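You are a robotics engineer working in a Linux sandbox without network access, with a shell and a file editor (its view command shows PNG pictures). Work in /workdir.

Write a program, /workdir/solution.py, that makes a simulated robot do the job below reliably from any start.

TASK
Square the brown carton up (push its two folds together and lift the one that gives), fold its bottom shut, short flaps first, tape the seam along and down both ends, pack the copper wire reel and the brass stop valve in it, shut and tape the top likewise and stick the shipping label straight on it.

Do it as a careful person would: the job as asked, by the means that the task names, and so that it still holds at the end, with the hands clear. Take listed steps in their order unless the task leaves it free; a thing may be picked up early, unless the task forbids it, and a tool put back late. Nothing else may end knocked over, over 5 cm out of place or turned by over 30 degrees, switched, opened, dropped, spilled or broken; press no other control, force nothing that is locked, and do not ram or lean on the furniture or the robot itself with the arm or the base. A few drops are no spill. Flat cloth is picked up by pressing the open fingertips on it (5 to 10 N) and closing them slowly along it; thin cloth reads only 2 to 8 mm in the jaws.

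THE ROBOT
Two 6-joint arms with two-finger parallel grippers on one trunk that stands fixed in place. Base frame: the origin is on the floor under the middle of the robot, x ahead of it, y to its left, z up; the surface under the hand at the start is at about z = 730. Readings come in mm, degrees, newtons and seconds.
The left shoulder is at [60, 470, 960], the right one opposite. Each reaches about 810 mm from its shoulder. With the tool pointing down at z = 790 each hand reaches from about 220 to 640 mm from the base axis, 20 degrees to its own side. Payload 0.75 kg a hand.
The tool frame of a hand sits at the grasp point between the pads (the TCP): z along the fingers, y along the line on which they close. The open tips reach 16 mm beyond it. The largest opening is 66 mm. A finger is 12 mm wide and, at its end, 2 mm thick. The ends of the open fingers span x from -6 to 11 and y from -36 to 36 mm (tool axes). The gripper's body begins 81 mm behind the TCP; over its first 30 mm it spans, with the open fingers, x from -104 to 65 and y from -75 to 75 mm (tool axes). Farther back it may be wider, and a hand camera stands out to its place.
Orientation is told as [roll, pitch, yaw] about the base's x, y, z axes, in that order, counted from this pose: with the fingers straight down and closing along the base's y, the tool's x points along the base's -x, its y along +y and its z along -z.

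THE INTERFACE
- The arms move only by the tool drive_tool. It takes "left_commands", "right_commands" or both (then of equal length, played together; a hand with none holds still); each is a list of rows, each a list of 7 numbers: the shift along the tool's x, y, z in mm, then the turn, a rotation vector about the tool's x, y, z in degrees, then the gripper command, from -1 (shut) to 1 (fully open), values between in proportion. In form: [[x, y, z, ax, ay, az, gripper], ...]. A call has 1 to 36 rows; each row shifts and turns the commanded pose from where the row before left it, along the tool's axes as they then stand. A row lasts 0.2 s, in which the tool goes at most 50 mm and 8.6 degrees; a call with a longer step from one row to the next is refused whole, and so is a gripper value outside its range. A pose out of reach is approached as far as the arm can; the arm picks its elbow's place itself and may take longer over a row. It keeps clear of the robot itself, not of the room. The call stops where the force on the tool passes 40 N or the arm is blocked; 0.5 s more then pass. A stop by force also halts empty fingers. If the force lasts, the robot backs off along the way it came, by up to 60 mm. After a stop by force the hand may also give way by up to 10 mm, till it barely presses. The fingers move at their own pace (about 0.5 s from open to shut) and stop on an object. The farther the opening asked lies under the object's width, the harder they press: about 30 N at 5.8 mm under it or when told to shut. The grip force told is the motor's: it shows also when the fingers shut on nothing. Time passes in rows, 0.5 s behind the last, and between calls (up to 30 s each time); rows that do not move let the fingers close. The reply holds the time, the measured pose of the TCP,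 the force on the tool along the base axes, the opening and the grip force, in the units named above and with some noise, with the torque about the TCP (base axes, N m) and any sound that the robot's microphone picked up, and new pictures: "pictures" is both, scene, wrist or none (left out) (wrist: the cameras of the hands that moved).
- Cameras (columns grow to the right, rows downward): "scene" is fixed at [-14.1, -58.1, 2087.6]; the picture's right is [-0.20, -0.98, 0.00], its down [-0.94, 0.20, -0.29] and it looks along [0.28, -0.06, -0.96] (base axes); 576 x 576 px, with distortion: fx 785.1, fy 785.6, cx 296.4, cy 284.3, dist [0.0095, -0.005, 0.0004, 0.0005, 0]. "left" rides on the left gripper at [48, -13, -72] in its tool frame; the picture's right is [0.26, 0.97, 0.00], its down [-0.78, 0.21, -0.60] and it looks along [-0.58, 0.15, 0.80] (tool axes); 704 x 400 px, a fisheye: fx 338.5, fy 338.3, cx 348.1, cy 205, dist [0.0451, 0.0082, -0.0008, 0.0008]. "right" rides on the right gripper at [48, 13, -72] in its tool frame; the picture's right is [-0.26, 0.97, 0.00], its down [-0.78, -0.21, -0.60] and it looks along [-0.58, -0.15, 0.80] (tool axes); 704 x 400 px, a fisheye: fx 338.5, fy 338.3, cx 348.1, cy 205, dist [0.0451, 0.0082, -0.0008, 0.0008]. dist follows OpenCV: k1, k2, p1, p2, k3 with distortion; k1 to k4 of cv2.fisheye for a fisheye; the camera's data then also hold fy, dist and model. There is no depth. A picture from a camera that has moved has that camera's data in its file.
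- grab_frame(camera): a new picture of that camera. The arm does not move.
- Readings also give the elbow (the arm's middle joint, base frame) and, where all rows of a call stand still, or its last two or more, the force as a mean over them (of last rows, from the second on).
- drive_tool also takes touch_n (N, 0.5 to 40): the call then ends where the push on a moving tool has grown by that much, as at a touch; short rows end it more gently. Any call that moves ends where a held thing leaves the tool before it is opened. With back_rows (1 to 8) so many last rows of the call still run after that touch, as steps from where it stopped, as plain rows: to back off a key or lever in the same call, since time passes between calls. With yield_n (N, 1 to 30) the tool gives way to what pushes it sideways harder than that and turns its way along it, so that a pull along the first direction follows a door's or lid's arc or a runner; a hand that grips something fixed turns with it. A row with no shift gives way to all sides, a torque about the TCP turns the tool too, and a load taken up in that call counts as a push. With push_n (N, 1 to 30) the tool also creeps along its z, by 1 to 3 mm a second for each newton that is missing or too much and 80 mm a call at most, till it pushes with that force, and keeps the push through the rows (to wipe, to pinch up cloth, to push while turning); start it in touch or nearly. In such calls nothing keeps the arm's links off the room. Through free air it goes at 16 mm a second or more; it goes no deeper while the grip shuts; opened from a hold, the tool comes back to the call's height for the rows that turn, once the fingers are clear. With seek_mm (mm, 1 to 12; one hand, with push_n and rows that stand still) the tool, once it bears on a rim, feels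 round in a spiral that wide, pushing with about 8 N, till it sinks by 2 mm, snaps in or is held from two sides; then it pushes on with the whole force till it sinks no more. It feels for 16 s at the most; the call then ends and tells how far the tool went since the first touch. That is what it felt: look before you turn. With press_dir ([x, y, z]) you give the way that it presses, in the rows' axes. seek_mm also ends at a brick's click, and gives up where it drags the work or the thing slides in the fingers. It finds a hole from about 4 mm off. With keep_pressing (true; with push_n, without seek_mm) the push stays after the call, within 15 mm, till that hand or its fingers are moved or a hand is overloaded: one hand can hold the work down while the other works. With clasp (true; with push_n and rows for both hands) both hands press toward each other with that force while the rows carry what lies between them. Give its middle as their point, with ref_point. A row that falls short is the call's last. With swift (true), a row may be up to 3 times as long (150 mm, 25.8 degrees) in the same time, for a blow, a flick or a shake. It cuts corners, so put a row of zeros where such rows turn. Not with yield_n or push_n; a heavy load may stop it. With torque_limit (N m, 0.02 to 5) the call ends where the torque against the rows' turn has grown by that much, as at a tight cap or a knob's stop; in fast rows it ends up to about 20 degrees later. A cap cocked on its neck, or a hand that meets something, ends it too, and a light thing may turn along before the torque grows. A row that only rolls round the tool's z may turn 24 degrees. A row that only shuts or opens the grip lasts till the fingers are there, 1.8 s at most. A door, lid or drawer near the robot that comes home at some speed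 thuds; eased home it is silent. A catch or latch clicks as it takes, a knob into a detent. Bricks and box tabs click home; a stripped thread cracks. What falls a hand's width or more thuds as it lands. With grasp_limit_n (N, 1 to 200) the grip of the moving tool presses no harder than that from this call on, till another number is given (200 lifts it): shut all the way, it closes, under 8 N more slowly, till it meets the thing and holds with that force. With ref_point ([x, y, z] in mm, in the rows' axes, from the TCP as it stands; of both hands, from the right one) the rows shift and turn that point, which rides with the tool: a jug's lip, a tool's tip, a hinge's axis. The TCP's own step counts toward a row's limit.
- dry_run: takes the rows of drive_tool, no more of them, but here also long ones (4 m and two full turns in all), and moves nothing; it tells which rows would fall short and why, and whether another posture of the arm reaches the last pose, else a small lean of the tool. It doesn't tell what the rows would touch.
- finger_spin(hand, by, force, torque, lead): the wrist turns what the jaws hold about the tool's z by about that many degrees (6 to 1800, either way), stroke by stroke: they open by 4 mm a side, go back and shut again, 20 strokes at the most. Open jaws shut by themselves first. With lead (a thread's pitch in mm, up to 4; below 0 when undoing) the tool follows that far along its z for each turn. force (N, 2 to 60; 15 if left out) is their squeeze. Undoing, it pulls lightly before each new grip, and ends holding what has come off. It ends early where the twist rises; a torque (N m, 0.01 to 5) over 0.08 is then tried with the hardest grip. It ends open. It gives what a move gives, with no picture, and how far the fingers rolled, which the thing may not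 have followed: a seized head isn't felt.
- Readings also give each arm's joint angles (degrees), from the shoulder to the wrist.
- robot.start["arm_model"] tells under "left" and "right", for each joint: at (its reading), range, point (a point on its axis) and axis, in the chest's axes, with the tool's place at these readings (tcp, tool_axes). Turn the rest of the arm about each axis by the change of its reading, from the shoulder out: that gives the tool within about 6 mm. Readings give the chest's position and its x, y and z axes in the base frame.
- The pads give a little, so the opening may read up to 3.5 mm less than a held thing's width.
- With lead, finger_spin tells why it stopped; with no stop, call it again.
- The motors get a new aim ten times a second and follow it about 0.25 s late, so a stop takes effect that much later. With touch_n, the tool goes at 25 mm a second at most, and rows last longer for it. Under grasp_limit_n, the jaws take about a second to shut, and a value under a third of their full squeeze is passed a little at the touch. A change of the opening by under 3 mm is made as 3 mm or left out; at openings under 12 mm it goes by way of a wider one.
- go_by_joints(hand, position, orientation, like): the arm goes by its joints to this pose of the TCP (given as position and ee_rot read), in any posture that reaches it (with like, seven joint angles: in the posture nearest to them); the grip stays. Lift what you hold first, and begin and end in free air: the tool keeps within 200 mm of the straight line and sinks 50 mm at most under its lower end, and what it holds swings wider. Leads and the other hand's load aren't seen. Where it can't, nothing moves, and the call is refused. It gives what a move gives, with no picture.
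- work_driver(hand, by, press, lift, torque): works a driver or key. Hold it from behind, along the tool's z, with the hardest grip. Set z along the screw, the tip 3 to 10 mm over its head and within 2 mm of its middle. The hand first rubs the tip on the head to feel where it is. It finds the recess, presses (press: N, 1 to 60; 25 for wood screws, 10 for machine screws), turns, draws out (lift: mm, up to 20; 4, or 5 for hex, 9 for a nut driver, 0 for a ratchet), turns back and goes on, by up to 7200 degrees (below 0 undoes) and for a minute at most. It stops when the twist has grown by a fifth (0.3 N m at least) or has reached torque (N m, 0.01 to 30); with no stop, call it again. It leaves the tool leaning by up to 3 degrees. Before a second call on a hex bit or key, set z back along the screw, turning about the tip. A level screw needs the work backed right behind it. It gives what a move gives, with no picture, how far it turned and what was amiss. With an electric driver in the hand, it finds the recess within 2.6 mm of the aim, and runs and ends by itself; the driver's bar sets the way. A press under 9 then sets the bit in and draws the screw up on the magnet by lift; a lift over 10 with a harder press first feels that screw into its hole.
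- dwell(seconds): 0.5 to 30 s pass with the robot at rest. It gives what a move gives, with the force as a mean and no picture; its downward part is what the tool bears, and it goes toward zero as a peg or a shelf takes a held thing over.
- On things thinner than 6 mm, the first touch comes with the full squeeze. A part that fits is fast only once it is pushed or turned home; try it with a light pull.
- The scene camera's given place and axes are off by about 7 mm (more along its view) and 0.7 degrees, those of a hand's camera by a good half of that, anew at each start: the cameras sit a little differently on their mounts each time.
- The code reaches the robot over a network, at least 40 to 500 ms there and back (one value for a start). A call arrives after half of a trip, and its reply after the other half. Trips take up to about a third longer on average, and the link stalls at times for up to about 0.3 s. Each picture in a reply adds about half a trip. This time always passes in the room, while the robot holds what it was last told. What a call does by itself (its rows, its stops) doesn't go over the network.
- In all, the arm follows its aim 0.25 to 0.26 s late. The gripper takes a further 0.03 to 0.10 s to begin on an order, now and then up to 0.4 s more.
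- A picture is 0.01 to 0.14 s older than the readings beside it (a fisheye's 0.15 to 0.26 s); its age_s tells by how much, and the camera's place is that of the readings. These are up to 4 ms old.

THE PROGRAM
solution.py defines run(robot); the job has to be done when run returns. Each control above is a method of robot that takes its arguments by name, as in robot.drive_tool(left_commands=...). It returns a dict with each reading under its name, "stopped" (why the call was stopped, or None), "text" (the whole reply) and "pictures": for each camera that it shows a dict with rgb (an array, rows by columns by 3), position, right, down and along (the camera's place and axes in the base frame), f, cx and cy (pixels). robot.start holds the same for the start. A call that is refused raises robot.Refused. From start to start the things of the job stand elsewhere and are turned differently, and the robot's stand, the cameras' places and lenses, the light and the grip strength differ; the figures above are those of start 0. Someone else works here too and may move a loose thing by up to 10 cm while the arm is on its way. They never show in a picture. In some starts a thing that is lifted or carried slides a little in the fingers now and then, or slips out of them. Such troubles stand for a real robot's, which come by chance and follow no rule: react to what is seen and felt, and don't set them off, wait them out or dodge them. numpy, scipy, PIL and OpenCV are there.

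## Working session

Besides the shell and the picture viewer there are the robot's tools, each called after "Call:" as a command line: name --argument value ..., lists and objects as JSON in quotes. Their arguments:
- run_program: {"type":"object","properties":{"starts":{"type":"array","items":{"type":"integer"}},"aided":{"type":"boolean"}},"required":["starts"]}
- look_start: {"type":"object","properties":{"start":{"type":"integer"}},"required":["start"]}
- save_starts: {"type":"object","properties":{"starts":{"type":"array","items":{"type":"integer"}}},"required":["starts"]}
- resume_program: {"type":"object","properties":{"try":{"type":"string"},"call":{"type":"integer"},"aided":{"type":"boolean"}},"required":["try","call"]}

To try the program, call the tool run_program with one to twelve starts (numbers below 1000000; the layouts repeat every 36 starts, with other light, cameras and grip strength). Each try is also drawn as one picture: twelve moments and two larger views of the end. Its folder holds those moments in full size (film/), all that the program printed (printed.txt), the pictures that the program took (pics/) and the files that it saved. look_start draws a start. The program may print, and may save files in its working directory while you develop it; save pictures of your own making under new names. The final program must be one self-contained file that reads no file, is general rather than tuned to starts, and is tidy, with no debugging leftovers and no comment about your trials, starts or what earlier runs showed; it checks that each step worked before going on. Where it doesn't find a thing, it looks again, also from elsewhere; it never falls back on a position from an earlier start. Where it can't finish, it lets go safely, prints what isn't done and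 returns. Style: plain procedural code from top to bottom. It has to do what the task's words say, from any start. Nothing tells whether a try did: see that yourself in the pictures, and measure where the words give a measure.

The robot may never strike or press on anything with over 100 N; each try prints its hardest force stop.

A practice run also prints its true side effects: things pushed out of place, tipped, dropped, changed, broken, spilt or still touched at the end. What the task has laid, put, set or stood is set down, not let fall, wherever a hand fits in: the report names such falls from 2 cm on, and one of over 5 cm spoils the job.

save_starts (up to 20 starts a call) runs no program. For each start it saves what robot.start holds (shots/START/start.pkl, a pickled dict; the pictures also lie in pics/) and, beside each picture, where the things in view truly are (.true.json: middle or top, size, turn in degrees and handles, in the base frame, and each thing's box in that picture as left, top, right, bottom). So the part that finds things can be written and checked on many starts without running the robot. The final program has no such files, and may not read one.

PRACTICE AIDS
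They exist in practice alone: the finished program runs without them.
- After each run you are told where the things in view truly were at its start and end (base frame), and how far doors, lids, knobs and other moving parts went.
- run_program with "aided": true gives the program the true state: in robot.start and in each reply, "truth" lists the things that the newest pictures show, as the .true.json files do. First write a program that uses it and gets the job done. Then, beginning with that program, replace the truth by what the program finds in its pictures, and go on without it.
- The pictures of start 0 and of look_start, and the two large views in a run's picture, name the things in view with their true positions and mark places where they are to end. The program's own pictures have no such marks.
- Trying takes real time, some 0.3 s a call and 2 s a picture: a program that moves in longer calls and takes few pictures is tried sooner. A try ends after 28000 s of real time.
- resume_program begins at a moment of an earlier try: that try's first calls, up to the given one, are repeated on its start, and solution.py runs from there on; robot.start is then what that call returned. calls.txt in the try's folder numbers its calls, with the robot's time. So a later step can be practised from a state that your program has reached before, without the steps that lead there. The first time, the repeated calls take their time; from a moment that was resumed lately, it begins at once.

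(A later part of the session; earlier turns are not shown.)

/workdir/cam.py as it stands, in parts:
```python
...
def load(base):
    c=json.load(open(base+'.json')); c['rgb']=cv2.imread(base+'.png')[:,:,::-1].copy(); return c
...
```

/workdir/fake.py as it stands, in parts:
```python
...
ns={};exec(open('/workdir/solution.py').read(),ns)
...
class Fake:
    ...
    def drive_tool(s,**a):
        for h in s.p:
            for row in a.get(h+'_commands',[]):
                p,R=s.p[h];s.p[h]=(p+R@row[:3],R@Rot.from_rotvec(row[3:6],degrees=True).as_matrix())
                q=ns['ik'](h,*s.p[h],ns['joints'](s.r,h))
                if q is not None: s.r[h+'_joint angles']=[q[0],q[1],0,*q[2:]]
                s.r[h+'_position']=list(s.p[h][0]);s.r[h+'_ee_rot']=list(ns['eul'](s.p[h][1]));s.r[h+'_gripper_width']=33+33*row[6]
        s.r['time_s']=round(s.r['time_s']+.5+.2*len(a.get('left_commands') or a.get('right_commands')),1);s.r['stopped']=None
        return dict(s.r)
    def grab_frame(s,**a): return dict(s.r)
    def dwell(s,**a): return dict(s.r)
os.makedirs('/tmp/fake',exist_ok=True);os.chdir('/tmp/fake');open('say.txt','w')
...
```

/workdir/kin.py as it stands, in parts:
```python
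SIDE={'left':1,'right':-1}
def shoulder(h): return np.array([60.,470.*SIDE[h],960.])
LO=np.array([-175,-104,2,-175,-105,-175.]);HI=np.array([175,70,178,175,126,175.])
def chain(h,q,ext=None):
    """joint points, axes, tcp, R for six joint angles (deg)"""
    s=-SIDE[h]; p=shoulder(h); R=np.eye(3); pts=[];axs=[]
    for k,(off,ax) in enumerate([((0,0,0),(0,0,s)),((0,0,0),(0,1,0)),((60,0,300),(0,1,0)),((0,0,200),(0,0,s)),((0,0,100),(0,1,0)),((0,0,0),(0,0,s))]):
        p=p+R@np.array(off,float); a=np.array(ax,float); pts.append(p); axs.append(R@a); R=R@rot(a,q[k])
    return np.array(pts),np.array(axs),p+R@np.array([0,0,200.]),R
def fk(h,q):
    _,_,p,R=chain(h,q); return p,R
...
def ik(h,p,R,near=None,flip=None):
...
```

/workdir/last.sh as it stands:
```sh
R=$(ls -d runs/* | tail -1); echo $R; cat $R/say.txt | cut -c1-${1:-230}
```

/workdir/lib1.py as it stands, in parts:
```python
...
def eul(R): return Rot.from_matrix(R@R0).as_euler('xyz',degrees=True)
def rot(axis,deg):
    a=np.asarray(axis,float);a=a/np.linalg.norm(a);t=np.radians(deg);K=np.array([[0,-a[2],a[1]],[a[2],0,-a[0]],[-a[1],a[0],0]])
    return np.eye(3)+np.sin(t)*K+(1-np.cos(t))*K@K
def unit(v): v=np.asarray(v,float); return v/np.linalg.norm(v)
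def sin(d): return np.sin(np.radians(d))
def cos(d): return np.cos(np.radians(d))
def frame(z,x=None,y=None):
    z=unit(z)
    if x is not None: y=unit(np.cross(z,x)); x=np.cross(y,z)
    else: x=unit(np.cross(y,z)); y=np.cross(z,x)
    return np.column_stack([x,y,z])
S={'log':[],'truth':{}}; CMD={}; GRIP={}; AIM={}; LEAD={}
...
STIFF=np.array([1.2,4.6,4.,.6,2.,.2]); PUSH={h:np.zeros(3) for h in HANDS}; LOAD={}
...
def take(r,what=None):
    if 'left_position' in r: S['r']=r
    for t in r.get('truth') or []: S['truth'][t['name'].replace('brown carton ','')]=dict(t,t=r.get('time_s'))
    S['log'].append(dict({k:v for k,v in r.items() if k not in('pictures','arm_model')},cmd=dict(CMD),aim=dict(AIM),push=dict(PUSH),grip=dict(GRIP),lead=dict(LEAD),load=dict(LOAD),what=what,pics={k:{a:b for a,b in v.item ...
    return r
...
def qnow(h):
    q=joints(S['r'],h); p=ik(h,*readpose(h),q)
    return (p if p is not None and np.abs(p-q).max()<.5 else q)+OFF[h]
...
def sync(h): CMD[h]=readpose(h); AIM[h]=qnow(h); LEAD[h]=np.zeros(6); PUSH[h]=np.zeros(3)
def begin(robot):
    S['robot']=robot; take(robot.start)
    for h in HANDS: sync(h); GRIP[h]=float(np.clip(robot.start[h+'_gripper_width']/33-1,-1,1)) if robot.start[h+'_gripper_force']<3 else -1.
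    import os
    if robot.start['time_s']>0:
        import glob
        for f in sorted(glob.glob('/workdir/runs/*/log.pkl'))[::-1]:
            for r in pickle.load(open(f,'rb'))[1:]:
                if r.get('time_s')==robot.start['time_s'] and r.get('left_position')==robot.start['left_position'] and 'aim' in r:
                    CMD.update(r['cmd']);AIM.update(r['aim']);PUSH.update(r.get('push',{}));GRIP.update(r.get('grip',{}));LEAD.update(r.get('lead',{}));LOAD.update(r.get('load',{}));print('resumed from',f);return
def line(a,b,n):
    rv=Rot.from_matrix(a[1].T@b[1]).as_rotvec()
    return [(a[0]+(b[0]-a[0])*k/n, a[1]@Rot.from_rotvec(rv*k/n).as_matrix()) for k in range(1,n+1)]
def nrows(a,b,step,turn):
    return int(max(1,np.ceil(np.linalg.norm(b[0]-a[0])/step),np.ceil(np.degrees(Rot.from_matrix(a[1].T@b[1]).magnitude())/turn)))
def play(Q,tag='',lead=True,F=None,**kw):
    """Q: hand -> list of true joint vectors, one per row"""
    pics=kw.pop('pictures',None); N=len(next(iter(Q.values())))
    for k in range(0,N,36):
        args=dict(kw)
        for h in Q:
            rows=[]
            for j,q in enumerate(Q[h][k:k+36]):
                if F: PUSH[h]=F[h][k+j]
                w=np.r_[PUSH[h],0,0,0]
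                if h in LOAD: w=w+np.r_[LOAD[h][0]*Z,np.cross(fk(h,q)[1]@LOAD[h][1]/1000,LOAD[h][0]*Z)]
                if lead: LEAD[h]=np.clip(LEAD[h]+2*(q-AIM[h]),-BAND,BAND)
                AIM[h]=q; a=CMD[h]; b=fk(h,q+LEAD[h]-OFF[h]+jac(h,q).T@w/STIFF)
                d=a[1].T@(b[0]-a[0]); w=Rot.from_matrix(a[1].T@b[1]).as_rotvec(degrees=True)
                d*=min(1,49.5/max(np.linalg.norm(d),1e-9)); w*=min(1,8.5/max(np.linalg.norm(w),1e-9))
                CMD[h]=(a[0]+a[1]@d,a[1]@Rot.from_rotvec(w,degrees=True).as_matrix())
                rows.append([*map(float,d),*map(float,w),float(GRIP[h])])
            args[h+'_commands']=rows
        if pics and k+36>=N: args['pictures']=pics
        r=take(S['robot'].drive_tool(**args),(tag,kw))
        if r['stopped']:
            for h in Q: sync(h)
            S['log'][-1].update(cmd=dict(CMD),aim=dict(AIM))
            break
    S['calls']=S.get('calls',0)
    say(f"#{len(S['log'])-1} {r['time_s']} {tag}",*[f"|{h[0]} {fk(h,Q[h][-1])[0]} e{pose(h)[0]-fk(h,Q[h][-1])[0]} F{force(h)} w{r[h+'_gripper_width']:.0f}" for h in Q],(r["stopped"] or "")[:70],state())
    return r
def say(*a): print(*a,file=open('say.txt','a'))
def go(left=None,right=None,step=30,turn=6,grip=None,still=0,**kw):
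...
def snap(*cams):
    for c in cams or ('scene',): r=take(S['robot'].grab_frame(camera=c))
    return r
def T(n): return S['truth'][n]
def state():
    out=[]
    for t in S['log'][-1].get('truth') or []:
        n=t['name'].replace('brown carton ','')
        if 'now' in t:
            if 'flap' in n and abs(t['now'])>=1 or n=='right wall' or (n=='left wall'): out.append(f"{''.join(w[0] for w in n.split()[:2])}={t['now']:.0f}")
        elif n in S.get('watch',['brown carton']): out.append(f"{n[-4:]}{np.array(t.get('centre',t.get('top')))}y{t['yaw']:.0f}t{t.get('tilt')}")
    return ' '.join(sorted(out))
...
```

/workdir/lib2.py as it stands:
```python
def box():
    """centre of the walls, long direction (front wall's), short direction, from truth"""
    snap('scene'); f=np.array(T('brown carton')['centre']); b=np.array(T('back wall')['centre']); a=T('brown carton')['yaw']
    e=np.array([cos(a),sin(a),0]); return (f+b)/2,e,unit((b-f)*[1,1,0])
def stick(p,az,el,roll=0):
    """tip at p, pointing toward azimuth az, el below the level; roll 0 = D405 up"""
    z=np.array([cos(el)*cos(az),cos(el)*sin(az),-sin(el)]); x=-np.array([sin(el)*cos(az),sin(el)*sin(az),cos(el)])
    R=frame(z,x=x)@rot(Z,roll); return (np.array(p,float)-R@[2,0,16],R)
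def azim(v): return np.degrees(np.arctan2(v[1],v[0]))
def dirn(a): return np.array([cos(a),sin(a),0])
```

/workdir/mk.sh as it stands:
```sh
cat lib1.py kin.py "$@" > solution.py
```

Call:
resume_program --try "runs/029_start1" --call 22 --aided true

```text
start 1: the program ran to its end; ended at 98 s after 28 calls; force stops 0; side effects: carton back bottom is still touched; carton front bottom is still touched; picture: runs/030_start1/film.png
truly, at the start (base frame, mm): brown carton middle [470.0, 20.0, 732.0], turned -90.0 degrees; copper wire reel middle [317.0, 237.0, 749.0], turned 128.0 degrees; brown carton inside top [425.0, 20.0, 808.0], turned -90.0 degrees; brass stop valve middle [433.0, 316.0, 750.0], turned -51.0 degrees; shipping label middle [565.0, 255.0, 805.0], turned -90.0 degrees; brown carton front bottom flap middle [381.0, 20.0, 732.0], turned to 0.0 degrees (shut 90.0, open 0.0); brown carton left bottom flap middle [385.0, 55.0, 738.0], turned to 0.0 degrees (shut 90.0, open 0.0); brown carton back bottom flap middle [381.0, -130.0, 741.0], turned to 0.0 degrees (shut 90.0, open 0.0); brown carton left wall middle [470.0, 55.0, 738.0], turned to 2.0 degrees (shut 90.0, open 0.0); brown carton back wall middle [470.0, -130.0, 741.0], turned to 178.0 degrees (shut 90.0, open 0.0); terminal block middle [407.0, 433.0, 748.0], turned -90.0 degrees; terminal cover middle [531.0, 436.0, 751.0], turned -90.0 degrees; brown carton left top flap middle [555.0, 55.0, 738.0], turned to 0.0 degrees (shut 90.0, open 0.0); brown carton front top flap middle [559.0, 20.0, 732.0], turned to 0.0 degrees (shut 90.0, open 0.0); shaft cap middle [469.0, 475.0, 746.0], turned -90.0 degrees; label feeder middle [591.0, 255.0, 767.0], turned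 -90.0 degrees
truly, at the end (base frame, mm): brown carton middle [405.0, -2.0, 868.0], turned -144.0 degrees; copper wire reel middle [317.0, 237.0, 749.0], turned 128.0 degrees; brown carton inside top [453.0, -68.0, 902.0], turned -144.0 degrees; brass stop valve middle [433.0, 316.0, 750.0], turned -51.0 degrees; shipping label middle [565.0, 255.0, 805.0], turned -90.0 degrees; brown carton front bottom flap middle [412.0, -12.0, 956.0], turned to 0.7 degrees (shut 90.0, open 0.0); brown carton back bottom flap middle [370.0, -157.0, 944.0], turned to 0.7 degrees (shut 90.0, open 0.0); brown carton left bottom flap middle [481.0, -20.0, 946.0], turned to 0.0 degrees (shut 90.0, open 0.0); brown carton back wall middle [363.0, -148.0, 856.0], turned to 143.0 degrees (shut 90.0, open 0.0); brown carton right bottom flap middle [300.0, -148.0, 946.0], turned to 0.1 degrees (shut 90.0, open 0.0); brown carton left wall middle [475.0, -11.0, 862.0], turned to 37.0 degrees (shut 90.0, open 0.0); brown carton right wall middle [293.0, -139.0, 862.0], turned to 37.0 degrees (shut 90.0, open 0.0); brown carton front top flap middle [398.0, 8.0, 780.0], turned to -0.6 degrees (shut 90.0, open 0.0); brown carton left top flap middle [469.0, -2.0, 778.0], turned to -1.3 degrees (shut 90.0, open 0.0); brown carton back top flap middle [358.0, -140.0, 768.0], turned to -3.1 degrees (shut 90.0, open 0.0); brown carton right top flap middle [287.0, -130.0, 778.0], turned to -0.0 degrees (shut 90.0, open 0.0)
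truly, parts that move: brown carton front bottom flap turns from 90 (shut) to 0 (open) degrees: 0 at the start, -5.9 to 1.1 on the way, 0.7 at the end; brown carton left bottom flap turns from 90 (shut) to 0 (open) degrees: 0 at the start, 0 to 10.1 on the way, 0 at the end; brown carton back bottom flap turns from 90 (shut) to 0 (open) degrees: 0 at the start, -5.8 to 0.7 on the way, 0.7 at the end; brown carton left wall turns from 90 (shut) to 0 (open) degrees: 2 at the start, 2 to 135 on the way, 37 at the end; brown carton back wall turns from 90 (shut) to 0 (open) degrees: 178 at the start, 45 to 178 on the way, 143 at the end; brown carton left top flap turns from 90 (shut) to 0 (open) degrees: 0 at the start, -1.4 to 0 on the way, -1.3 at the end; brown carton front top flap turns from 90 (shut) to 0 (open) degrees: 0 at the start, -3.7 to 1.5 on the way, -0.6 at the end; brown carton right wall turns from 90 (shut) to 0 (open) degrees: 84.5 at the start, 8.9 to 135 on the way, 37 at the end
```

```bash
cd /workdir; sh last.sh
```

```text
runs/030_start1
#2 55.2  |l [ 497.  111. 1065.] e[ -0.   2. -11.] F[ 2. -0. -3.] w0 |r [ 299. -219. 1056.] e[-3. -2. -2.] F[ 0.  1. -4.] w0  lw=100 rton[401.   9. 856.]y176t90 rw=100
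#3 60.4  |l [ 265.  -55. 1022.] e[ -5.   0. -11.] F[ 0. -9.  0.] w0 |r [ 540.  -82. 1022.] e[ -6.   0. -12.] F[-8. -6. -3.] w0  fb=1 lw=92 rton[375. -26. 856.]y-166t90 rw=92
#4 61.8  |l [262. -55. 979.] e[-2.  2. -4.] F[ 0. -1.  2.] w0 |r [543. -82. 979.] e[ -5.  -2. -10.] F[-0.  1.  2.] w0  bt=1 lw=92 rton[375. -26. 856.]y-166t90 rw=92
#5 63.9  |l [302. -58. 975.] e[-7. -2. -3.] F[-5.  8.  2.] w0 |r [502. -79. 976.] e[ -2.  -3. -11.] F[11.  6.  3.] w0  fb=-3 lb=9 lw=54 rb=2 rton[409. -32. 856.]y-163t90 rw=54
#6 65.2  |l [321. -59. 967.] e[-20.  -7.  -0.] F[-9.  7.  6.] w0 |r [483. -78. 968.] e[ 6. -9. -4.] F[12.  6.  5.] w0  fb=-6 ft=-4 lb=10 lw=42 rb=2 rton[416. -40. 856.]y-164t90 rw=42
#7 66.6  |l [337. -60. 953.] e[-9. -4. -0.] F[-4.  7.  3.] w0 |r [468. -77. 954.] e[ -3.  -4. -10.] F[6. 3. 0.] w0  bb=-2 bt=-1 fb=-4 lb=5 lw=18 rb=3 rton[440. -28. 856.]y-159t90 rw=18
#8 67.9  |l [347. -61. 935.] e[-15.  -8.   8.] F[-6. -1. 12.] w0 |r [458. -76. 936.] e[ 7. -6.  9.] F[11.  5. 14.] w0  bb=-4 bt=-2 fb=-4 ft=-3 lb=3 lw=14 rb=5 rton[443. -33. 856.]y-159t90 rw=14
#9 69.3  |l [349. -61. 914.] e[-14. -12.  19.] F[-5. -2. 17.] w0 |r [455. -76. 915.] e[10. -4. 28.] F[ 2. -6. 38.] w0  bb=-5 bt=-15 fb=-4 lb=2 lw=9 rb=5 rton[446. -34. 856.]y-159t93 rw=9
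#10 70.6  |l [349. -61. 914.] e[-14. -12.  17.] F[-4. -3. 17.] w0 |r [455. -76. 915.] e[ 9. -3. 28.] F[ 3. -5. 36.] w0  bb=-5 bt=-16 fb=-4 ft=2 lb=2 lw=9 rb=5 rton[446. -34. 856.]y-159t93 rw=9
#11 72.3  |l [345. -61. 940.] e[-15.  -5.  -7.] F[-3. -1. -2.] w0 |r [460. -76. 941.] e[  5. -10.   4.] F[-1. -5.  1.] w0  bb=-6 bt=-5 fb=-5 lb=1 lt=-1 lw=15 rb=7 rton[443. -33. 857.]y-161t90 rw=15
#12 73.7  |l [333. -60. 957.] e[ -6.   1. -13.] F[-0. -3. -4.] w0 |r [471. -77. 958.] e[-1. -6. -8.] F[-5. -5. -1.] w0  bb=-1 bt=-4 fb=-1 lb=2 lt=-1 lw=21 rb=1 rton[442. -24. 857.]y-158t88 rw=21
#13 75.0  |l [317. -59. 970.] e[ -4.   1. -13.] F[  3. -10.  -0.] w0 |r [488. -78. 971.] e[-2. -5. -9.] F[-6. -4. -1.] w0  bt=-4 fb=-1 lb=2 lt=-1 lw=35 rb=1 rton[421.  -4. 861.]y-148t87 rw=35
#14 76.3  |l [ 297.  -59. 1050.] e[ -3.   1. -13.] F[ 0. -2. -2.] w0 |r [ 488.  -78. 1051.] e[ -0.  -4. -15.] F[ 1.  1. -2.] w0  bt=-3 fb=-1 lb=2 lt=-1 lw=43 rb=1 rton[421.  -3. 856.]y-148t90 rw=43
[404. -78. 856.] -148.0 -103.2190849070166
#16 81.1  |l [ 335.   44. 1048.] e[ 1.  3. -6.] F[ 6. -5.  0.] w0 |r [ 472. -199. 1048.] e[-1. -3. -8.] F[ 7.  2. -2.] w0  bt=-3 fb=-1 lb=2 lt=-1 lw=43 rb=1 rton[421.  -3. 856.]y-148t90 rw=43
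#17 83.1  |l [348.  23. 980.] e[-3.  2. -5.] F[-0.  1.  3.] w0 |r [ 459. -178.  980.] e[-6.  1. -7.] F[0. 1. 2.] w0  bt=-3 fb=-1 lb=2 lt=-1 lw=43 rb=1 rton[421.  -3. 856.]y-148t90 rw=43
#18 85.1  |l [367.  -7. 977.] e[-3.  0. -5.] F[-5.  4.  0.] w0 |r [ 440. -148.  977.] e[-11.   6.  -9.] F[ 6.  2. -1.] w0  bt=-3 fb=-1 lb=2 lt=-1 lw=43 rb=1 rton[421.  -3. 856.]y-148t90 rw=43
#19 86.2  |l [372. -16. 975.] e[-5.  1. -6.] F[-6.  5.  0.] w0 |r [ 435. -139.  975.] e[-9.  2. -9.] F[ 7.  2. -2.] w0  bt=-3 lb=2 lt=-1 lw=42 rb=1 rton[420.  -1. 856.]y-148t89 rw=42
#20 87.6  |l [380. -28. 969.] e[-5.  2. -8.] F[-5.  6.  0.] w0 |r [ 427. -127.  969.] e[-8. -1. -7.] F[3. 0. 1.] w0  bt=-3 lb=1 lt=-1 lw=31 rb=1 rton[429.  -6. 856.]y-145t90 rw=31
#21 89.2  |l [388. -41. 955.] e[-4.  2. -9.] F[-6.  6.  1.] w0 |r [ 419. -114.  955.] e[-6. -2. -9.] F[ 2. -1.  3.] w0  bt=-3 lt=-1 lw=18 rton[443. -13. 856.]y-144t90 rw=18
#22 90.7  |l [393. -49. 936.] e[ -4.   1. -10.] F[-5.  6.  2.] w0 |r [ 414. -106.  936.] e[ -5.  -4. -10.] F[ 1. -1.  3.] w0  bt=-3 lt=-1 lw=11 rton[450. -20. 856.]y-144t90 rw=11
#23 92.1  |l [395. -52. 921.] e[ -4.   1. -10.] F[-4.  6.  1.] w0 |r [ 412. -103.  921.] e[ -4.  -5. -10.] F[ 1. -2.  2.] w0  bt=-3 lt=-1 lw=10 rton[453. -22. 856.]y-144t90 rw=10
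#24 93.7  |l [395. -52. 921.] e[ -4.   1. -15.] F[-1.  1.  2.] w0 |r [ 412. -103.  921.] e[ -7.  -6. -16.] F[-0. -1.  2.] w0  bt=-3 lt=-1 lw=10 rton[452. -22. 856.]y-144t90 rw=10
#25 95.2  |l [392. -48. 941.] e[ -6.   1. -13.] F[ 5. -6. -2.] w0 |r [ 415. -107.  941.] e[-2. -6. -8.] F[ 0.  0. -4.] w0  bt=-3 lt=-1 lw=15 rton[447. -17. 857.]y-144t91 rw=15
#26 96.7  |l [386. -38. 959.] e[ -1.   4. -13.] F[ 6. -6. -3.] w0 |r [ 421. -117.  959.] e[-2. -5. -9.] F[ 1.  0. -4.] w0  bt=-3 lt=-1 lw=23 rton[433. -10. 861.]y-144t94 rw=23
#27 98.0  |l [377. -24. 971.] e[ -1.   4. -11.] F[ 7. -6. -2.] w0 |r [ 430. -131.  971.] e[ -4.  -4. -10.] F[ 1.  1. -4.] w0  bt=-3 lt=-1 lw=37 rton[405.  -2. 868.]y-144t97 rw=37
bt=-3 lt=-1 lw=37 rton[405.  -2. 868.]y-144t97 rw=37
```

```bash
cd /workdir
cat > col.py <<'E'
def block(x0,x1,y0,y1,z0,z1,pitch=22):
    g=[np.linspace(a,b,int(np.ceil((b-a)/pitch))+1) for a,b in((x0,x1),(y0,y1),(z0,z1))]
    P=np.stack(np.meshgrid(*g),-1).reshape(-1,3)
    return P[((P==[x0,y0,z0])|(P==[x1,y1,z1])).any(1)]
BODY={h:np.vstack([block(-25,25,-76,76,-99,-73),block(44,65,13*-SIDE[h]-14,13*-SIDE[h]+14,-94,-72),block(-113,-60,-27,27,-138,-93),block(-60,-25,-20,20,-133,-85),block(-34,34,-34,34,-160,-100,34)]) for h in HANDS}
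FINGER=np.array([[x,y,z] for z,x0,x1,t in((16,-3,8,2),(4,-7,12,6),(-10,-13,16,11),(-24,-18,21,16),(-38,-23,26,22),(-52,-28,30,27),(-66,-22,22,27)) for x in(x0,(x0+x1)/2,x1) for y in(0,t)],float)
WORLD={}; CARRIED={}
def outline(h,q,g=None,fingers=True):
    """points of hand and arm, and their radii"""
    pts,_,p,R=chain(h,q); f=FINGER+[0,16.5+16.5*(GRIP[h] if g is None else g),0]
    P=np.vstack([BODY[h]]+[f,f*[1,-1,1]]*fingers+([CARRIED[h]] if h in CARRIED else []))@R.T+p
    A=np.vstack([np.linspace(pts[1],pts[2],7)[1:],np.linspace(pts[2],pts[4],9),[p-170*R[:,2]]])
    return np.vstack([P,A]),np.r_[np.zeros(len(P)),np.full(len(A),40.)]
def solid(centre,size,yaw=0,R=None): return (np.array(centre,float),rot(Z,yaw) if R is None else R,np.array(size,float)/2)
def gaps(P,r,boxes):
    out={}
    for n,(c,R,half) in boxes.items():
        d=np.abs((P-c)@R)-half; out[n]=(np.linalg.norm(np.maximum(d,0),axis=1)+np.minimum(d.max(1),0)-r).min()
    return out
def other(h): return HANDS[h=='left']
def arm_boxes(h,q):
    pts,_,p,R=chain(h,q); out={'fingers':solid(p+R@[0,0,-28],(56,90,90),R=R),'rail':solid(p+R@[20,0,-86],(90,152,28),R=R),'camera':solid(p+R@[-45,0,-115],(140,60,55),R=R),'wrist':solid(p+R@[0,0,-165],(76,76,130),R=R)}
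    for n,a,b in(('forearm',pts[2],pts[4]),('upper arm',pts[1],pts[2])): out[n]=solid((a+b)/2,(70,70,np.linalg.norm(b-a)+60),R=frame(b-a,x=np.cross(b-a,Z)+1e-6))
    return out
def clearance(h,q,boxes=None,**kw): return min(gaps(*outline(h,q,**kw),WORLD if boxes is None else boxes).values())
def within(q): return q is not None and (q>LO).all() and (q<HI).all()
def joint_line(h,a,b,step=42,turn=7.5):
    n=1
    while True:
        Q=list(np.linspace(a,b,n+1)); P=[fk(h,q) for q in Q]
        if all(nrows(u,v,step,turn)==1 for u,v in zip(P,P[1:])): return Q[1:]
        n+=1+n//8
def route(h,a,b,boxes,margin=30):
    """joint rows from a to b that keep clear of the boxes"""
    ends=[(outline(h,q)[0],clearance(h,q,boxes)) for q in(a,b)]
    def free(u,v):
        for q in np.linspace(u,v,int(np.abs(v-u).max()/4)+2):
            P,r=outline(h,q)
            if min(gaps(P,r,boxes).values())<min(margin,*[c-3+.15*np.linalg.norm(P-E,axis=1).max() for E,c in ends]): return False
        return True
    def around(q):
        p,R=fk(h,q); s=unit((shoulder(h)-p)*[1,1,0])
        C=[ik(h,p+d*k,R,q) for k in(50,100,160,230) for d in(Z,-R[:,2],unit(Z+s),s)]
        return [q]+[c for c in C if within(c) and np.abs(c-q).max()<70 and free(q,c)][:8]
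    ways=[[a,b]]
    if not free(a,b):
        A,B=around(a),around(b); cost=lambda w:sum(np.abs((v-u)*[2,2,2,1,1,.5]).max() for u,v in zip(w,w[1:]))
        ways=[[a,u,v,b] for u in A for v in B]
        mids=[np.r_[q1,q2,q3,(a[3:]+b[3:])/2] for q1 in((a[0]+b[0])/2,(a[0]+b[0])/2-25) for q2,q3 in((-10,80),(-35,100))]
        ways=sorted(ways,key=cost)+sorted(([a,u,m,v,b] for u in A[:5] for v in B[:5] for m in mids),key=cost)
        ways=(w for w in ways if all(free(u,v) for u,v in zip(w[1:-2],w[2:-1])))
    for w in ways: return [q for u,v in zip(w,w[1:]) if np.abs(u-v).max()>1e-6 for q in joint_line(h,u,v)] or [b]
    raise RuntimeError(f'no free way for the {h} hand')
def travel(left=None,right=None,grip=None,flip=False,**kw):
    G={h:(ik(h,np.array(w[0],float),w[1],flip=flip) if isinstance(w,tuple) else np.array(w,float)) for h,w in(('left',left),('right',right)) if w is not None}
    for h in G:
        if not within(G[h]): raise RuntimeError(f'out of reach for the {h} hand {G[h]}')
        g=gaps(*outline(h,G[h]),WORLD); n=min(g,key=g.get)
        if g[n]<8: say('  tight',h,n,round(g[n]))
    GRIP.update(grip or {})
    if len(G)==2:
        Q={h:route(h,AIM[h],G[h],WORLD) for h in G}; n=max(map(len,Q.values())); Q={h:Q[h]+Q[h][-1:]*(n-len(Q[h])) for h in Q}
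        d=[clearance('left',a,arm_boxes('right',b)) for a,b in zip(Q['left'],Q['right'])]
        if min(d)>min(40,d[0]-3,d[-1]-3): return play(Q,F={h:[np.zeros(3)]*n for h in Q},**kw)
    for h in sorted(G,key=lambda h:-clearance(h,G[h],arm_boxes(other(h),AIM[other(h)]))):
        Q=route(h,AIM[h],G[h],{**WORLD,**arm_boxes(other(h),AIM[other(h)])}); r=play({h:Q},F={h:[np.zeros(3)]*len(Q)},**kw)
    return r
def world():
    WORLD.clear(); WORLD['table']=solid((600,0,630),(900,3000,200)); WORLD['beam']=solid((20,0,780),(260,700,110))
    for n,t in S['truth'].items():
        if n in('label feeder','copper wire reel','brass stop valve','red tape gun') and not(n=='red tape gun' and 'right' in CARRIED): WORLD[n]=solid(t['centre'],t['size'],t['yaw'])
def tube(O,e,top=983): WORLD['carton']=solid([O[0],O[1],(730+top)/2],(250,158,top-730),azim(e))
E
cat > e19.py <<'E'
def main(robot):
    O,e,s=box(); world(); tube(O,e)
    if e[0]<0: e=-e
    l=np.cross(Z,e); a=azim(e); H=O*[1,1,0]+907*Z
    def longs(th,r,off,f=0):
        out=[]
        for sg in(1,-1):
            d=cos(th)*Z-sin(th)*sg*l; n=sin(th)*Z+cos(th)*sg*l
            out.append((*stick(H+sg*75.5*l+r*d+(2+off)*n,a-90*sg,30),-f*n))
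        return out
    travel(*[w[:2] for w in longs(0,55,40)],grip={'left':1,'right':1})
    go(*longs(0,55,10),step=8,pictures='both')
    for f in(0,1,2,3):
        go(*longs(0,55,0,f),step=3,pictures='scene',still=1)
    for th in(10,20,30,45,60,75,90):
        go(*longs(th,55,0,3),step=4,pictures='both' if th in(30,90) else 'scene');say('     ',T('back wall')['centre'])
    go(*longs(90,55,0,6),still=2,pictures='scene')
    for th in(80,65,50,35):
        go(*longs(th,55,0),step=8,pictures='scene')
    snap('scene');say(state())
E
sh mk.sh lib2.py col.py e19.py; time python3 fake.py 029_start1 -1; head -4 /tmp/fake/say.txt
```

```text
resumed from /workdir/runs/029_start1/log.pkl
FAKE
26
lines; last:
#19 76.3  |l [413.  -9. 963.] e[1. 4. 3.] F[-9.  3.  4.] w66 |r [ 405. -126.  963.] e[-1. -3.  2.] F[2. 2. 2.] w66  lw=100 rton[401.   9. 856.]y176t90 rw=100
lw=100 rton[401.   9. 856.]y176t90 rw=100
#2 57.6  |l [418.  63. 972.] e[-3. -2. -7.] F[-9.  3.  4.] w66 |r [ 400. -198.  972.] e[ 1.  2. -2.] F[2. 2. 2.] w66  lw=100 rton[401.   9. 856.]y176t90 rw=100
#3 58.9  |l [416.  33. 972.] e[-1. -3. -4.] F[-9.  3.  4.] w66 |r [ 402. -168.  972.] e[ 1.  3. -2.] F[2. 2. 2.] w66  lw=100 rton[401.   9. 856.]y176t90 rw=100
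#4 60.4  |l [415.  23. 972.] e[-1. -3. -4.] F[-9.  3.  4.] w66 |r [ 403. -158.  972.] e[ 1.  3. -2.] F[2. 2. 2.] w66  lw=100 rton[401.   9. 856.]y176t90 rw=100
#5 61.3  |l [415.  23. 972.] e[-3. -5. -4.] F[-9.  3.  4.] w66 |r [ 403. -158.  972.] e[-0.  5. -1.] F[2. 2. 2.] w66  lw=100 rton[401.   9. 856.]y176t90 rw=100
real	0m1.592s
user	0m1.406s
sys	0m0.137s
```

Call:
resume_program --try "runs/029_start1" --call 22 --aided true

```text
start 1: the program ran to its end; ended at 79 s after 20 calls; force stops 0; side effects: none; picture: runs/031_start1/film.png
truly, at the start (base frame, mm): brown carton middle [470.0, 20.0, 732.0], turned -90.0 degrees; copper wire reel middle [317.0, 237.0, 749.0], turned 128.0 degrees; brown carton inside top [425.0, 20.0, 808.0], turned -90.0 degrees; brass stop valve middle [433.0, 316.0, 750.0], turned -51.0 degrees; shipping label middle [565.0, 255.0, 805.0], turned -90.0 degrees; brown carton front bottom flap middle [381.0, 20.0, 732.0], turned to 0.0 degrees (shut 90.0, open 0.0); brown carton left bottom flap middle [385.0, 55.0, 738.0], turned to 0.0 degrees (shut 90.0, open 0.0); brown carton back bottom flap middle [381.0, -130.0, 741.0], turned to 0.0 degrees (shut 90.0, open 0.0); brown carton left wall middle [470.0, 55.0, 738.0], turned to 2.0 degrees (shut 90.0, open 0.0); brown carton back wall middle [470.0, -130.0, 741.0], turned to 178.0 degrees (shut 90.0, open 0.0); terminal block middle [407.0, 433.0, 748.0], turned -90.0 degrees; terminal cover middle [531.0, 436.0, 751.0], turned -90.0 degrees; brown carton left top flap middle [555.0, 55.0, 738.0], turned to 0.0 degrees (shut 90.0, open 0.0); brown carton front top flap middle [559.0, 20.0, 732.0], turned to 0.0 degrees (shut 90.0, open 0.0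); shaft cap middle [469.0, 475.0, 746.0], turned -90.0 degrees; label feeder middle [591.0, 255.0, 767.0], turned -90.0 degrees
truly, at the end (base frame, mm): brown carton middle [419.0, -1.0, 856.0], turned 158.0 degrees; copper wire reel middle [317.0, 237.0, 749.0], turned 128.0 degrees; brown carton inside top [390.0, -72.0, 901.0], turned 158.0 degrees; brass stop valve middle [433.0, 316.0, 750.0], turned -51.0 degrees; shipping label middle [565.0, 255.0, 805.0], turned -90.0 degrees; brown carton back wall middle [387.0, -151.0, 856.0], turned to 80.1 degrees (shut 90.0, open 0.0); brown carton front bottom flap middle [419.0, -1.0, 945.0], turned to 0.2 degrees (shut 90.0, open 0.0); brown carton back bottom flap middle [387.0, -151.0, 945.0], turned to 0.0 degrees (shut 90.0, open 0.0); brown carton back top flap middle [387.0, -151.0, 768.0], turned to 0.4 degrees (shut 90.0, open 0.0); brown carton front top flap middle [419.0, 0.0, 768.0], turned to -0.4 degrees (shut 90.0, open 0.0); brown carton right wall middle [299.0, -35.0, 856.0], turned to 99.9 degrees (shut 90.0, open 0.0); brown carton left wall middle [507.0, -117.0, 856.0], turned to 99.9 degrees (shut 90.0, open 0.0); brown carton left bottom flap middle [507.0, -117.0, 941.0], turned to -0.0 degrees (shut 90.0, open 0.0); brown carton right bottom flap middle [299.0, -35.0, 941.0], turned to -0.0 degrees (shut 90.0, open 0.0); brown carton right top flap middle [299.0, -35.0, 772.0], turned to -0.0 degrees (shut 90.0, open 0.0); brown carton left top flap middle [507.0, -117.0, 772.0], turned to 0.0 degrees (shut 90.0, open 0.0)
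truly, parts that move: brown carton front bottom flap turns from 90 (shut) to 0 (open) degrees: 0 at the start, 0 to 0.2 on the way, 0.2 at the end; brown carton left bottom flap turns from 90 (shut) to 0 (open) degrees: 0 at the start, 0 to 0 on the way, -0 at the end; brown carton back bottom flap turns from 90 (shut) to 0 (open) degrees: 0 at the start, 0 to 0 on the way, 0 at the end; brown carton left wall turns from 90 (shut) to 0 (open) degrees: 2 at the start, 2 to 129.4 on the way, 99.9 at the end; brown carton back wall turns from 90 (shut) to 0 (open) degrees: 178 at the start, 50.6 to 178 on the way, 80.1 at the end; brown carton left top flap turns from 90 (shut) to 0 (open) degrees: 0 at the start, 0 to 0 on the way, 0 at the end; brown carton front top flap turns from 90 (shut) to 0 (open) degrees: 0 at the start, -0.5 to 0 on the way, -0.4 at the end; brown carton right wall turns from 90 (shut) to 0 (open) degrees: 99.9 at the start, 97.9 to 129.4 on the way, 99.9 at the end
```

```bash
cd /workdir; sh last.sh
```

```text
runs/031_start1
#2 54.7  |l [418.  63. 972.] e[ 53.  35. -81.] F[ 8. -2. -4.] w66 |r [ 400. -198.  972.] e[-122.  -22.  -90.] F[ 0.  2. -6.] w66  lw=100 rton[401.   9. 856.]y176t90 rw=100
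#3 56.1  |l [416.  33. 972.] e[ 54.  36. -71.] F[-7.  4.  3.] w66 |r [ 402. -168.  972.] e[-101.  -41.  -91.] F[-3. -2. -6.] w66  lw=100 rton[401.   9. 856.]y176t90 rw=100
#4 58.0  |l [415.  23. 972.] e[ 58.  37. -73.] F[-6.  4.  3.] w66 |r [ 403. -158.  972.] e[-92. -47. -91.] F[-4. -1. -6.] w66  lw=100 rton[401.   9. 856.]y176t90 rw=100
#5 59.2  |l [415.  23. 972.] e[ 59.  34. -71.] F[-7.  4.  4.] w66 |r [ 403. -158.  972.] e[-90. -46. -89.] F[-2. -1. -5.] w66  lw=100 rton[401.   9. 856.]y176t90 rw=100
#6 60.5  |l [415.  23. 972.] e[ 61.  33. -69.] F[-7.  4.  4.] w66 |r [ 403. -158.  972.] e[-88. -45. -87.] F[-4. -2. -4.] w66  lw=100 rton[401.   9. 856.]y176t90 rw=100
#7 61.6  |l [415.  23. 972.] e[ 61.  30. -67.] F[-3.  2.  2.] w66 |r [ 403. -158.  972.] e[-87. -45. -87.] F[-3. -1. -6.] w66  lw=100 rton[401.   9. 856.]y176t90 rw=100
#8 63.0  |l [415.  13. 971.] e[ 61.  30. -65.] F[-5.  3.  4.] w66 |r [ 403. -148.  971.] e[-80. -50. -84.] F[-2. -2. -2.] w66  lw=100 rton[401.   9. 856.]y176t90 rw=100
      [417.0, -144.0, 856.0]
#9 64.3  |l [414.   4. 969.] e[ 60.  30. -63.] F[-7.  4.  4.] w66 |r [ 404. -139.  969.] e[-74. -52. -82.] F[-1. -1. -2.] w66  lw=100 rton[401.   9. 856.]y176t90 rw=100
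      [417.0, -144.0, 856.0]
#10 65.7  |l [413.  -5. 965.] e[ 59.  30. -61.] F[-7.  4.  3.] w66 |r [ 405. -130.  965.] e[-70. -53. -79.] F[-2. -2. -2.] w66  lw=100 rton[401.   9. 856.]y176t90 rw=100
      [417.0, -144.0, 856.0]
#11 67.4  |l [413. -17. 957.] e[ 55.  30. -54.] F[1. 1. 1.] w66 |r [ 405. -118.  957.] e[-65. -51. -69.] F[-2. -2. -1.] w66  lw=98 rton[400.   1. 856.]y177t90 rw=98
      [412.0, -153.0, 856.0]
#12 68.9  |l [412. -26. 946.] e[ 49.  31. -50.] F[ 6. -1. -2.] w66 |r [ 406. -109.  946.] e[-64. -46. -58.] F[-3. -4.  0.] w66  lw=107 rton[402.   3. 856.]y166t90 rw=107
      [410.0, -151.0, 857.0]
#13 70.5  |l [411. -32. 933.] e[ 39.  32. -45.] F[ 9. -3. -4.] w66 |r [ 407. -103.  933.] e[-67. -38. -44.] F[-4. -3.  4.] w66  lw=117 rton[398.   5. 856.]y156t90 rw=117
      [404.0, -149.0, 856.0]
#14 72.0  |l [411. -34. 919.] e[ 24.  32. -32.] F[10. -3. -4.] w66 |r [ 407. -101.  919.] e[-77. -25. -30.] F[-2. -4.  2.] w66  lw=126 rton[387.   9. 856.]y145t90 rw=126
      [388.0, -144.0, 857.0]
#15 73.6  |l [411. -34. 919.] e[ 16.  31. -32.] F[ 9. -4. -6.] w66 |r [ 407. -101.  919.] e[-81. -21. -30.] F[-2. -4.  0.] w66  lw=129 rton[380.  11. 856.]y142t90 rw=129
#16 74.7  |l [411. -33. 928.] e[ 44.  30. -30.] F[-7.  5.  4.] w66 |r [ 407. -102.  928.] e[-63. -42. -40.] F[1. 2. 1.] w66  lw=114 rton[409.   1. 857.]y153t90 rw=114
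#17 75.9  |l [412. -28. 942.] e[ 49.  35. -47.] F[-7.  3.  3.] w66 |r [ 406. -107.  942.] e[-63. -54. -57.] F[1. 2. 1.] w66  lw=100 rton[419.  -1. 856.]y158t90 rw=100
#18 77.2  |l [412. -20. 954.] e[ 56.  37. -57.] F[-6.  4.  2.] w66 |r [ 406. -115.  954.] e[-68. -58. -70.] F[ 2.  1. -5.] w66  lw=100 rton[419.  -1. 856.]y158t90 rw=100
#19 78.4  |l [413.  -9. 963.] e[ 63.  40. -66.] F[-4.  1.  2.] w66 |r [ 405. -126.  963.] e[-72. -60. -80.] F[ 2.  3. -4.] w66  lw=100 rton[419.  -1. 856.]y158t90 rw=100
lw=100 rton[419.  -1. 856.]y158t90 rw=100
```

```bash
cd /workdir; cat runs/031_start1/printed.txt | head; python3 - <<'E'
import pickle,numpy as np
exec(open('lib1.py').read());exec(open('kin.py').read())
L=pickle.load(open('runs/031_start1/log.pkl','rb'));M=pickle.load(open('runs/029_start1/log.pkl','rb'))
for r in [M[-2],M[-1]]+L[:4]:
    print(r.get('time_s'),r.get('what'),[ (np.array(r[h+'_joint angles']),r['aim'].get(h)) for h in HANDS if h+'_position' in r])
print(L[2]['text'][:900])
E
```

```text
52.5 ('', {}) [(array([ 23.,  64.,   0.,  62.,  92.,  86., -37.]), array([ 22.,  65.,  61.,  93.,  86., -36.])), (array([ 38.,  41.,   0., 153., 159., 103., -92.]), array([ 35.,  43., 157., 155., 108., -98.]))]
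None None []
52.8 None [(array([ 23.,  64.,   0.,  62.,  92.,  86., -37.]), None), (array([ 38.,  41.,   0., 153., 159., 103., -92.]), None)]
None None []
54.7 ('', {}) [(array([ 21.,  54.,   0.,  76.,  91.,  87., -42.]), array([  32.,   23.,   95.,   72.,   53., -104.])), (array([ 36.,  35.,   0., 161., 157., 104., -93.]), array([  17.,    8.,  118.,   75.,   57., -116.]))]
56.1 ('', {}) [(array([ 24.,  55.,   0.,  73.,  92.,  85., -39.]), array([  36.,   26.,   91.,   71.,   51., -101.])), (array([ 35.,  33.,   0., 157., 156.,  97., -91.]), array([  21.,   10.,  116.,   76.,   54., -114.]))]
time_s: 54.7
left_position: [467.3, 96.4, 885.2]
left_ee_rot: [-88.8, -1.0, -18.7]
left_force: [7.5, -2.4, -4.1]
left_ft_torque: [0.04, -0.02, 0.14]
left_gripper_width: 66.0
left_gripper_force: 0.0
left_joint angles: [21.3, 54.5, 0.0, 76.3, 90.8, 87.2, -41.9]
left_elbow: [320.0, 369.0, 1086.1]
right_position: [273.7, -215.8, 878.4]
right_ee_rot: [88.8, 3.2, -30.9]
right_force: [0.4, 1.6, -6.5]
right_ft_torque: [-0.15, 0.05, -0.05]
right_gripper_width: 66.0
right_gripper_force: 0.1
right_joint angles: [36.5, 35.2, 0.0, 160.9, 156.6, 103.6, -93.1]
right_elbow: [238.0, -338.0, 1171.1]
right hand out of reach, approached as far as the arm can: row 2 (row 2: the arm would meet the robot's body; short by 11.0 mm and 0.0 degrees)
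left joints allow a turn about the tool's z of: [130.0, -210.0]
right joints allow a turn about the tool's z of: [20.0, -80.0]
chest position: [-0.1, -0.1, 960.0]
ches
```

```bash
cd /workdir; python3 - <<'E'
import pickle,numpy as np
L=pickle.load(open('runs/031_start1/log.pkl','rb'));M=pickle.load(open('runs/029_start1/log.pkl','rb'));N=pickle.load(open('runs/030_start1/log.pkl','rb'))
import re
for r in [M[-3],M[-2],L[0],L[2],L[3],N[0],N[2]]:
    print(r['time_s'],r['left_position'],r['stopped'],[l for l in r['text'].splitlines() if not re.match(r'(left_|right_|chest|time_s|.*joints allow)',l)])
E
cat runs/030_start1/printed.txt | head -3; sed -n 20,26p runs/031_start1/calls.txt
```

```text
51.6 [487.6, 63.1, 859.7] None ["right hand out of reach, approached as far as the arm can: row 3 (row 3: the arm would meet the robot's body; short by 4.0 mm and 0.0 degrees)"]
52.5 [493.4, 69.9, 859.5] None ["right hand out of reach, approached as far as the arm can: row 1 (row 1: the arm would meet the robot's body; short by 8.0 mm and 0.0 degrees)"]
52.8 [493.2, 69.9, 859.3] None ['taken']
54.7 [467.3, 96.4, 885.2] None ["right hand out of reach, approached as far as the arm can: row 2 (row 2: the arm would meet the robot's body; short by 11.0 mm and 0.0 degrees)"]
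56.1 [466.4, 67.5, 895.4] None []
52.8 [493.2, 69.9, 859.3] None ['taken']
55.2 [495.0, 111.7, 1048.2] None []
20 51.6 s drive_tool
21 52.5 s drive_tool
22 52.8 s grab_frame
23 53.1 s grab_frame
24 54.7 s drive_tool
25 56.1 s drive_tool
26 58.0 s drive_tool
```

```bash
cd /workdir
python3 - <<'E'
s=open('lib1.py').read()
a=s.index("    import os\n"); b=s.index("def line(")
s=s[:a]+'''    if robot.start['time_s']>0:
        import glob
        for f in sorted(glob.glob('/workdir/runs/*/log.pkl'))[::-1]:
            for r in pickle.load(open(f,'rb'))[1:][::-1]:
                if r.get('time_s') and 0<=robot.start['time_s']-r['time_s']<8 and all(np.abs(np.array(r[h+'_position'])-robot.start[h+'_position']).max()<1.5 for h in HANDS) and r.get('aim'):
                    CMD.update(r['cmd']);AIM.update(r['aim']);PUSH.update(r.get('push',{}));GRIP.update(r.get('grip',{}));LEAD.update(r.get('lead',{}));LOAD.update(r.get('load',{}));say('resumed from',f)
                    if 'out of reach' in r['text'] and 'push' not in r:
                        for h in HANDS: anchor(h)
                    return
        say('NO MATCH')
def anchor(h):
    sync(h); p,R=CMD[h]
    if h=='right' and p[0]<320 and p[2]<900: p=p+[8,8,8]
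    take(S['robot'].go_by_joints(hand=h,position=list(map(float,p)),orientation=list(map(float,eul(R))),like=list(S['r'][h+'_joint angles']))); CMD[h]=(p,R); AIM[h]=qnow(h)
'''+s[b:]
s=s.replace("        if r['stopped']:\n","        if 'out of reach' in r['text']: say('  !!',[l for l in r['text'].splitlines() if 'out of reach' in l][0][:200]); raise RuntimeError('reach')\n        if r['stopped']:\n")
open('lib1.py','w').write(s)
s=open('fake.py').read()
s=s.replace("    def dwell(","    def go_by_joints(s,hand,position,orientation,like=None): s.p[hand]=(np.array(position),ns['rpy'](*orientation));return dict(s.r)\n    def dwell(").replace("s.r['stopped']=None","s.r['stopped']=None;s.r['text']=''")
open('fake.py','w').write(s)
E
cat > e20.py <<'E'
import re
def main(robot):
    h='right'
    def rows(P):
        out=[];a=CMD[h]
        for b in P: out.append([*map(float,a[1].T@(b[0]-a[0])),*map(float,Rot.from_matrix(a[1].T@b[1]).as_rotvec(degrees=True)),-1]);a=b
        return out
    for y in(0,-120,-240):
        for x in(-40,20,80,120,150,180,210):
            Zs=list(range(1000,690,-10));P=[stick((x,y,z),90,75) for z in Zs]
            t=robot.dry_run(right_commands=rows(P))['text'];m=re.search(r'row (\d+)[^\n]*',t)
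            say(x,y,(Zs[int(m.group(1))-1],m.group(0)[:80]) if m else t[:80])
    say(t)
E
sh mk.sh lib2.py col.py e20.py
```

```text
(no output)
```

Call:
run_program --starts '[1]' --aided true

```text
start 1: the program ran to its end; ended at 3 s after 21 calls; force stops 0; side effects: none; picture: runs/032_start1/film.png
truly, at the start (base frame, mm): brown carton middle [470.0, 20.0, 732.0], turned -90.0 degrees; copper wire reel middle [317.0, 237.0, 749.0], turned 128.0 degrees; brown carton inside top [425.0, 20.0, 808.0], turned -90.0 degrees; brass stop valve middle [433.0, 316.0, 750.0], turned -51.0 degrees; shipping label middle [565.0, 255.0, 805.0], turned -90.0 degrees; brown carton front bottom flap middle [381.0, 20.0, 732.0], turned to 0.0 degrees (shut 90.0, open 0.0); brown carton left bottom flap middle [385.0, 55.0, 738.0], turned to 0.0 degrees (shut 90.0, open 0.0); brown carton back bottom flap middle [381.0, -130.0, 741.0], turned to 0.0 degrees (shut 90.0, open 0.0); brown carton left wall middle [470.0, 55.0, 738.0], turned to 2.0 degrees (shut 90.0, open 0.0); brown carton back wall middle [470.0, -130.0, 741.0], turned to 178.0 degrees (shut 90.0, open 0.0); terminal block middle [407.0, 433.0, 748.0], turned -90.0 degrees; terminal cover middle [531.0, 436.0, 751.0], turned -90.0 degrees; brown carton left top flap middle [555.0, 55.0, 738.0], turned to 0.0 degrees (shut 90.0, open 0.0); brown carton front top flap middle [559.0, 20.0, 732.0], turned to 0.0 degrees (shut 90.0, open 0.0); shaft cap middle [469.0, 475.0, 746.0], turned -90.0 degrees; label feeder middle [591.0, 255.0, 767.0], turned -90.0 degrees
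truly, at the end (base frame, mm): brown carton middle [470.0, 20.0, 732.0], turned -90.0 degrees; copper wire reel middle [317.0, 237.0, 749.0], turned 128.0 degrees; brown carton inside top [425.0, 20.0, 808.0], turned -90.0 degrees; brass stop valve middle [433.0, 316.0, 750.0], turned -51.0 degrees; shipping label middle [565.0, 255.0, 805.0], turned -90.0 degrees; brown carton front bottom flap middle [381.0, 20.0, 732.0], turned to 0.0 degrees (shut 90.0, open 0.0); brown carton left bottom flap middle [385.0, 55.0, 738.0], turned to 0.0 degrees (shut 90.0, open 0.0); brown carton back bottom flap middle [381.0, -130.0, 741.0], turned to 0.0 degrees (shut 90.0, open 0.0); brown carton left wall middle [470.0, 55.0, 738.0], turned to 2.0 degrees (shut 90.0, open 0.0); brown carton back wall middle [470.0, -130.0, 741.0], turned to 178.0 degrees (shut 90.0, open 0.0); terminal block middle [407.0, 433.0, 748.0], turned -90.0 degrees; terminal cover middle [531.0, 436.0, 751.0], turned -90.0 degrees; brown carton left top flap middle [555.0, 55.0, 738.0], turned to 0.0 degrees (shut 90.0, open 0.0); brown carton front top flap middle [559.0, 20.0, 732.0], turned to 0.0 degrees (shut 90.0, open 0.0); shaft cap middle [469.0, 475.0, 746.0], turned -90.0 degrees; label feeder middle [591.0, 255.0, 767.0], turned -90.0 degrees
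truly, parts that move: brown carton front bottom flap turns from 90 (shut) to 0 (open) degrees: 0 at the start, 0 to 0 on the way, 0 at the end; brown carton left bottom flap turns from 90 (shut) to 0 (open) degrees: 0 at the start, 0 to 0 on the way, 0 at the end; brown carton back bottom flap turns from 90 (shut) to 0 (open) degrees: 0 at the start, 0 to 0 on the way, 0 at the end; brown carton left wall turns from 90 (shut) to 0 (open) degrees: 2 at the start, 2 to 2 on the way, 2 at the end; brown carton back wall turns from 90 (shut) to 0 (open) degrees: 178 at the start, 178 to 178 on the way, 178 at the end; brown carton left top flap turns from 90 (shut) to 0 (open) degrees: 0 at the start, 0 to 0 on the way, 0 at the end; brown carton front top flap turns from 90 (shut) to 0 (open) degrees: 0 at the start, 0 to 0 on the way, 0 at the end
```

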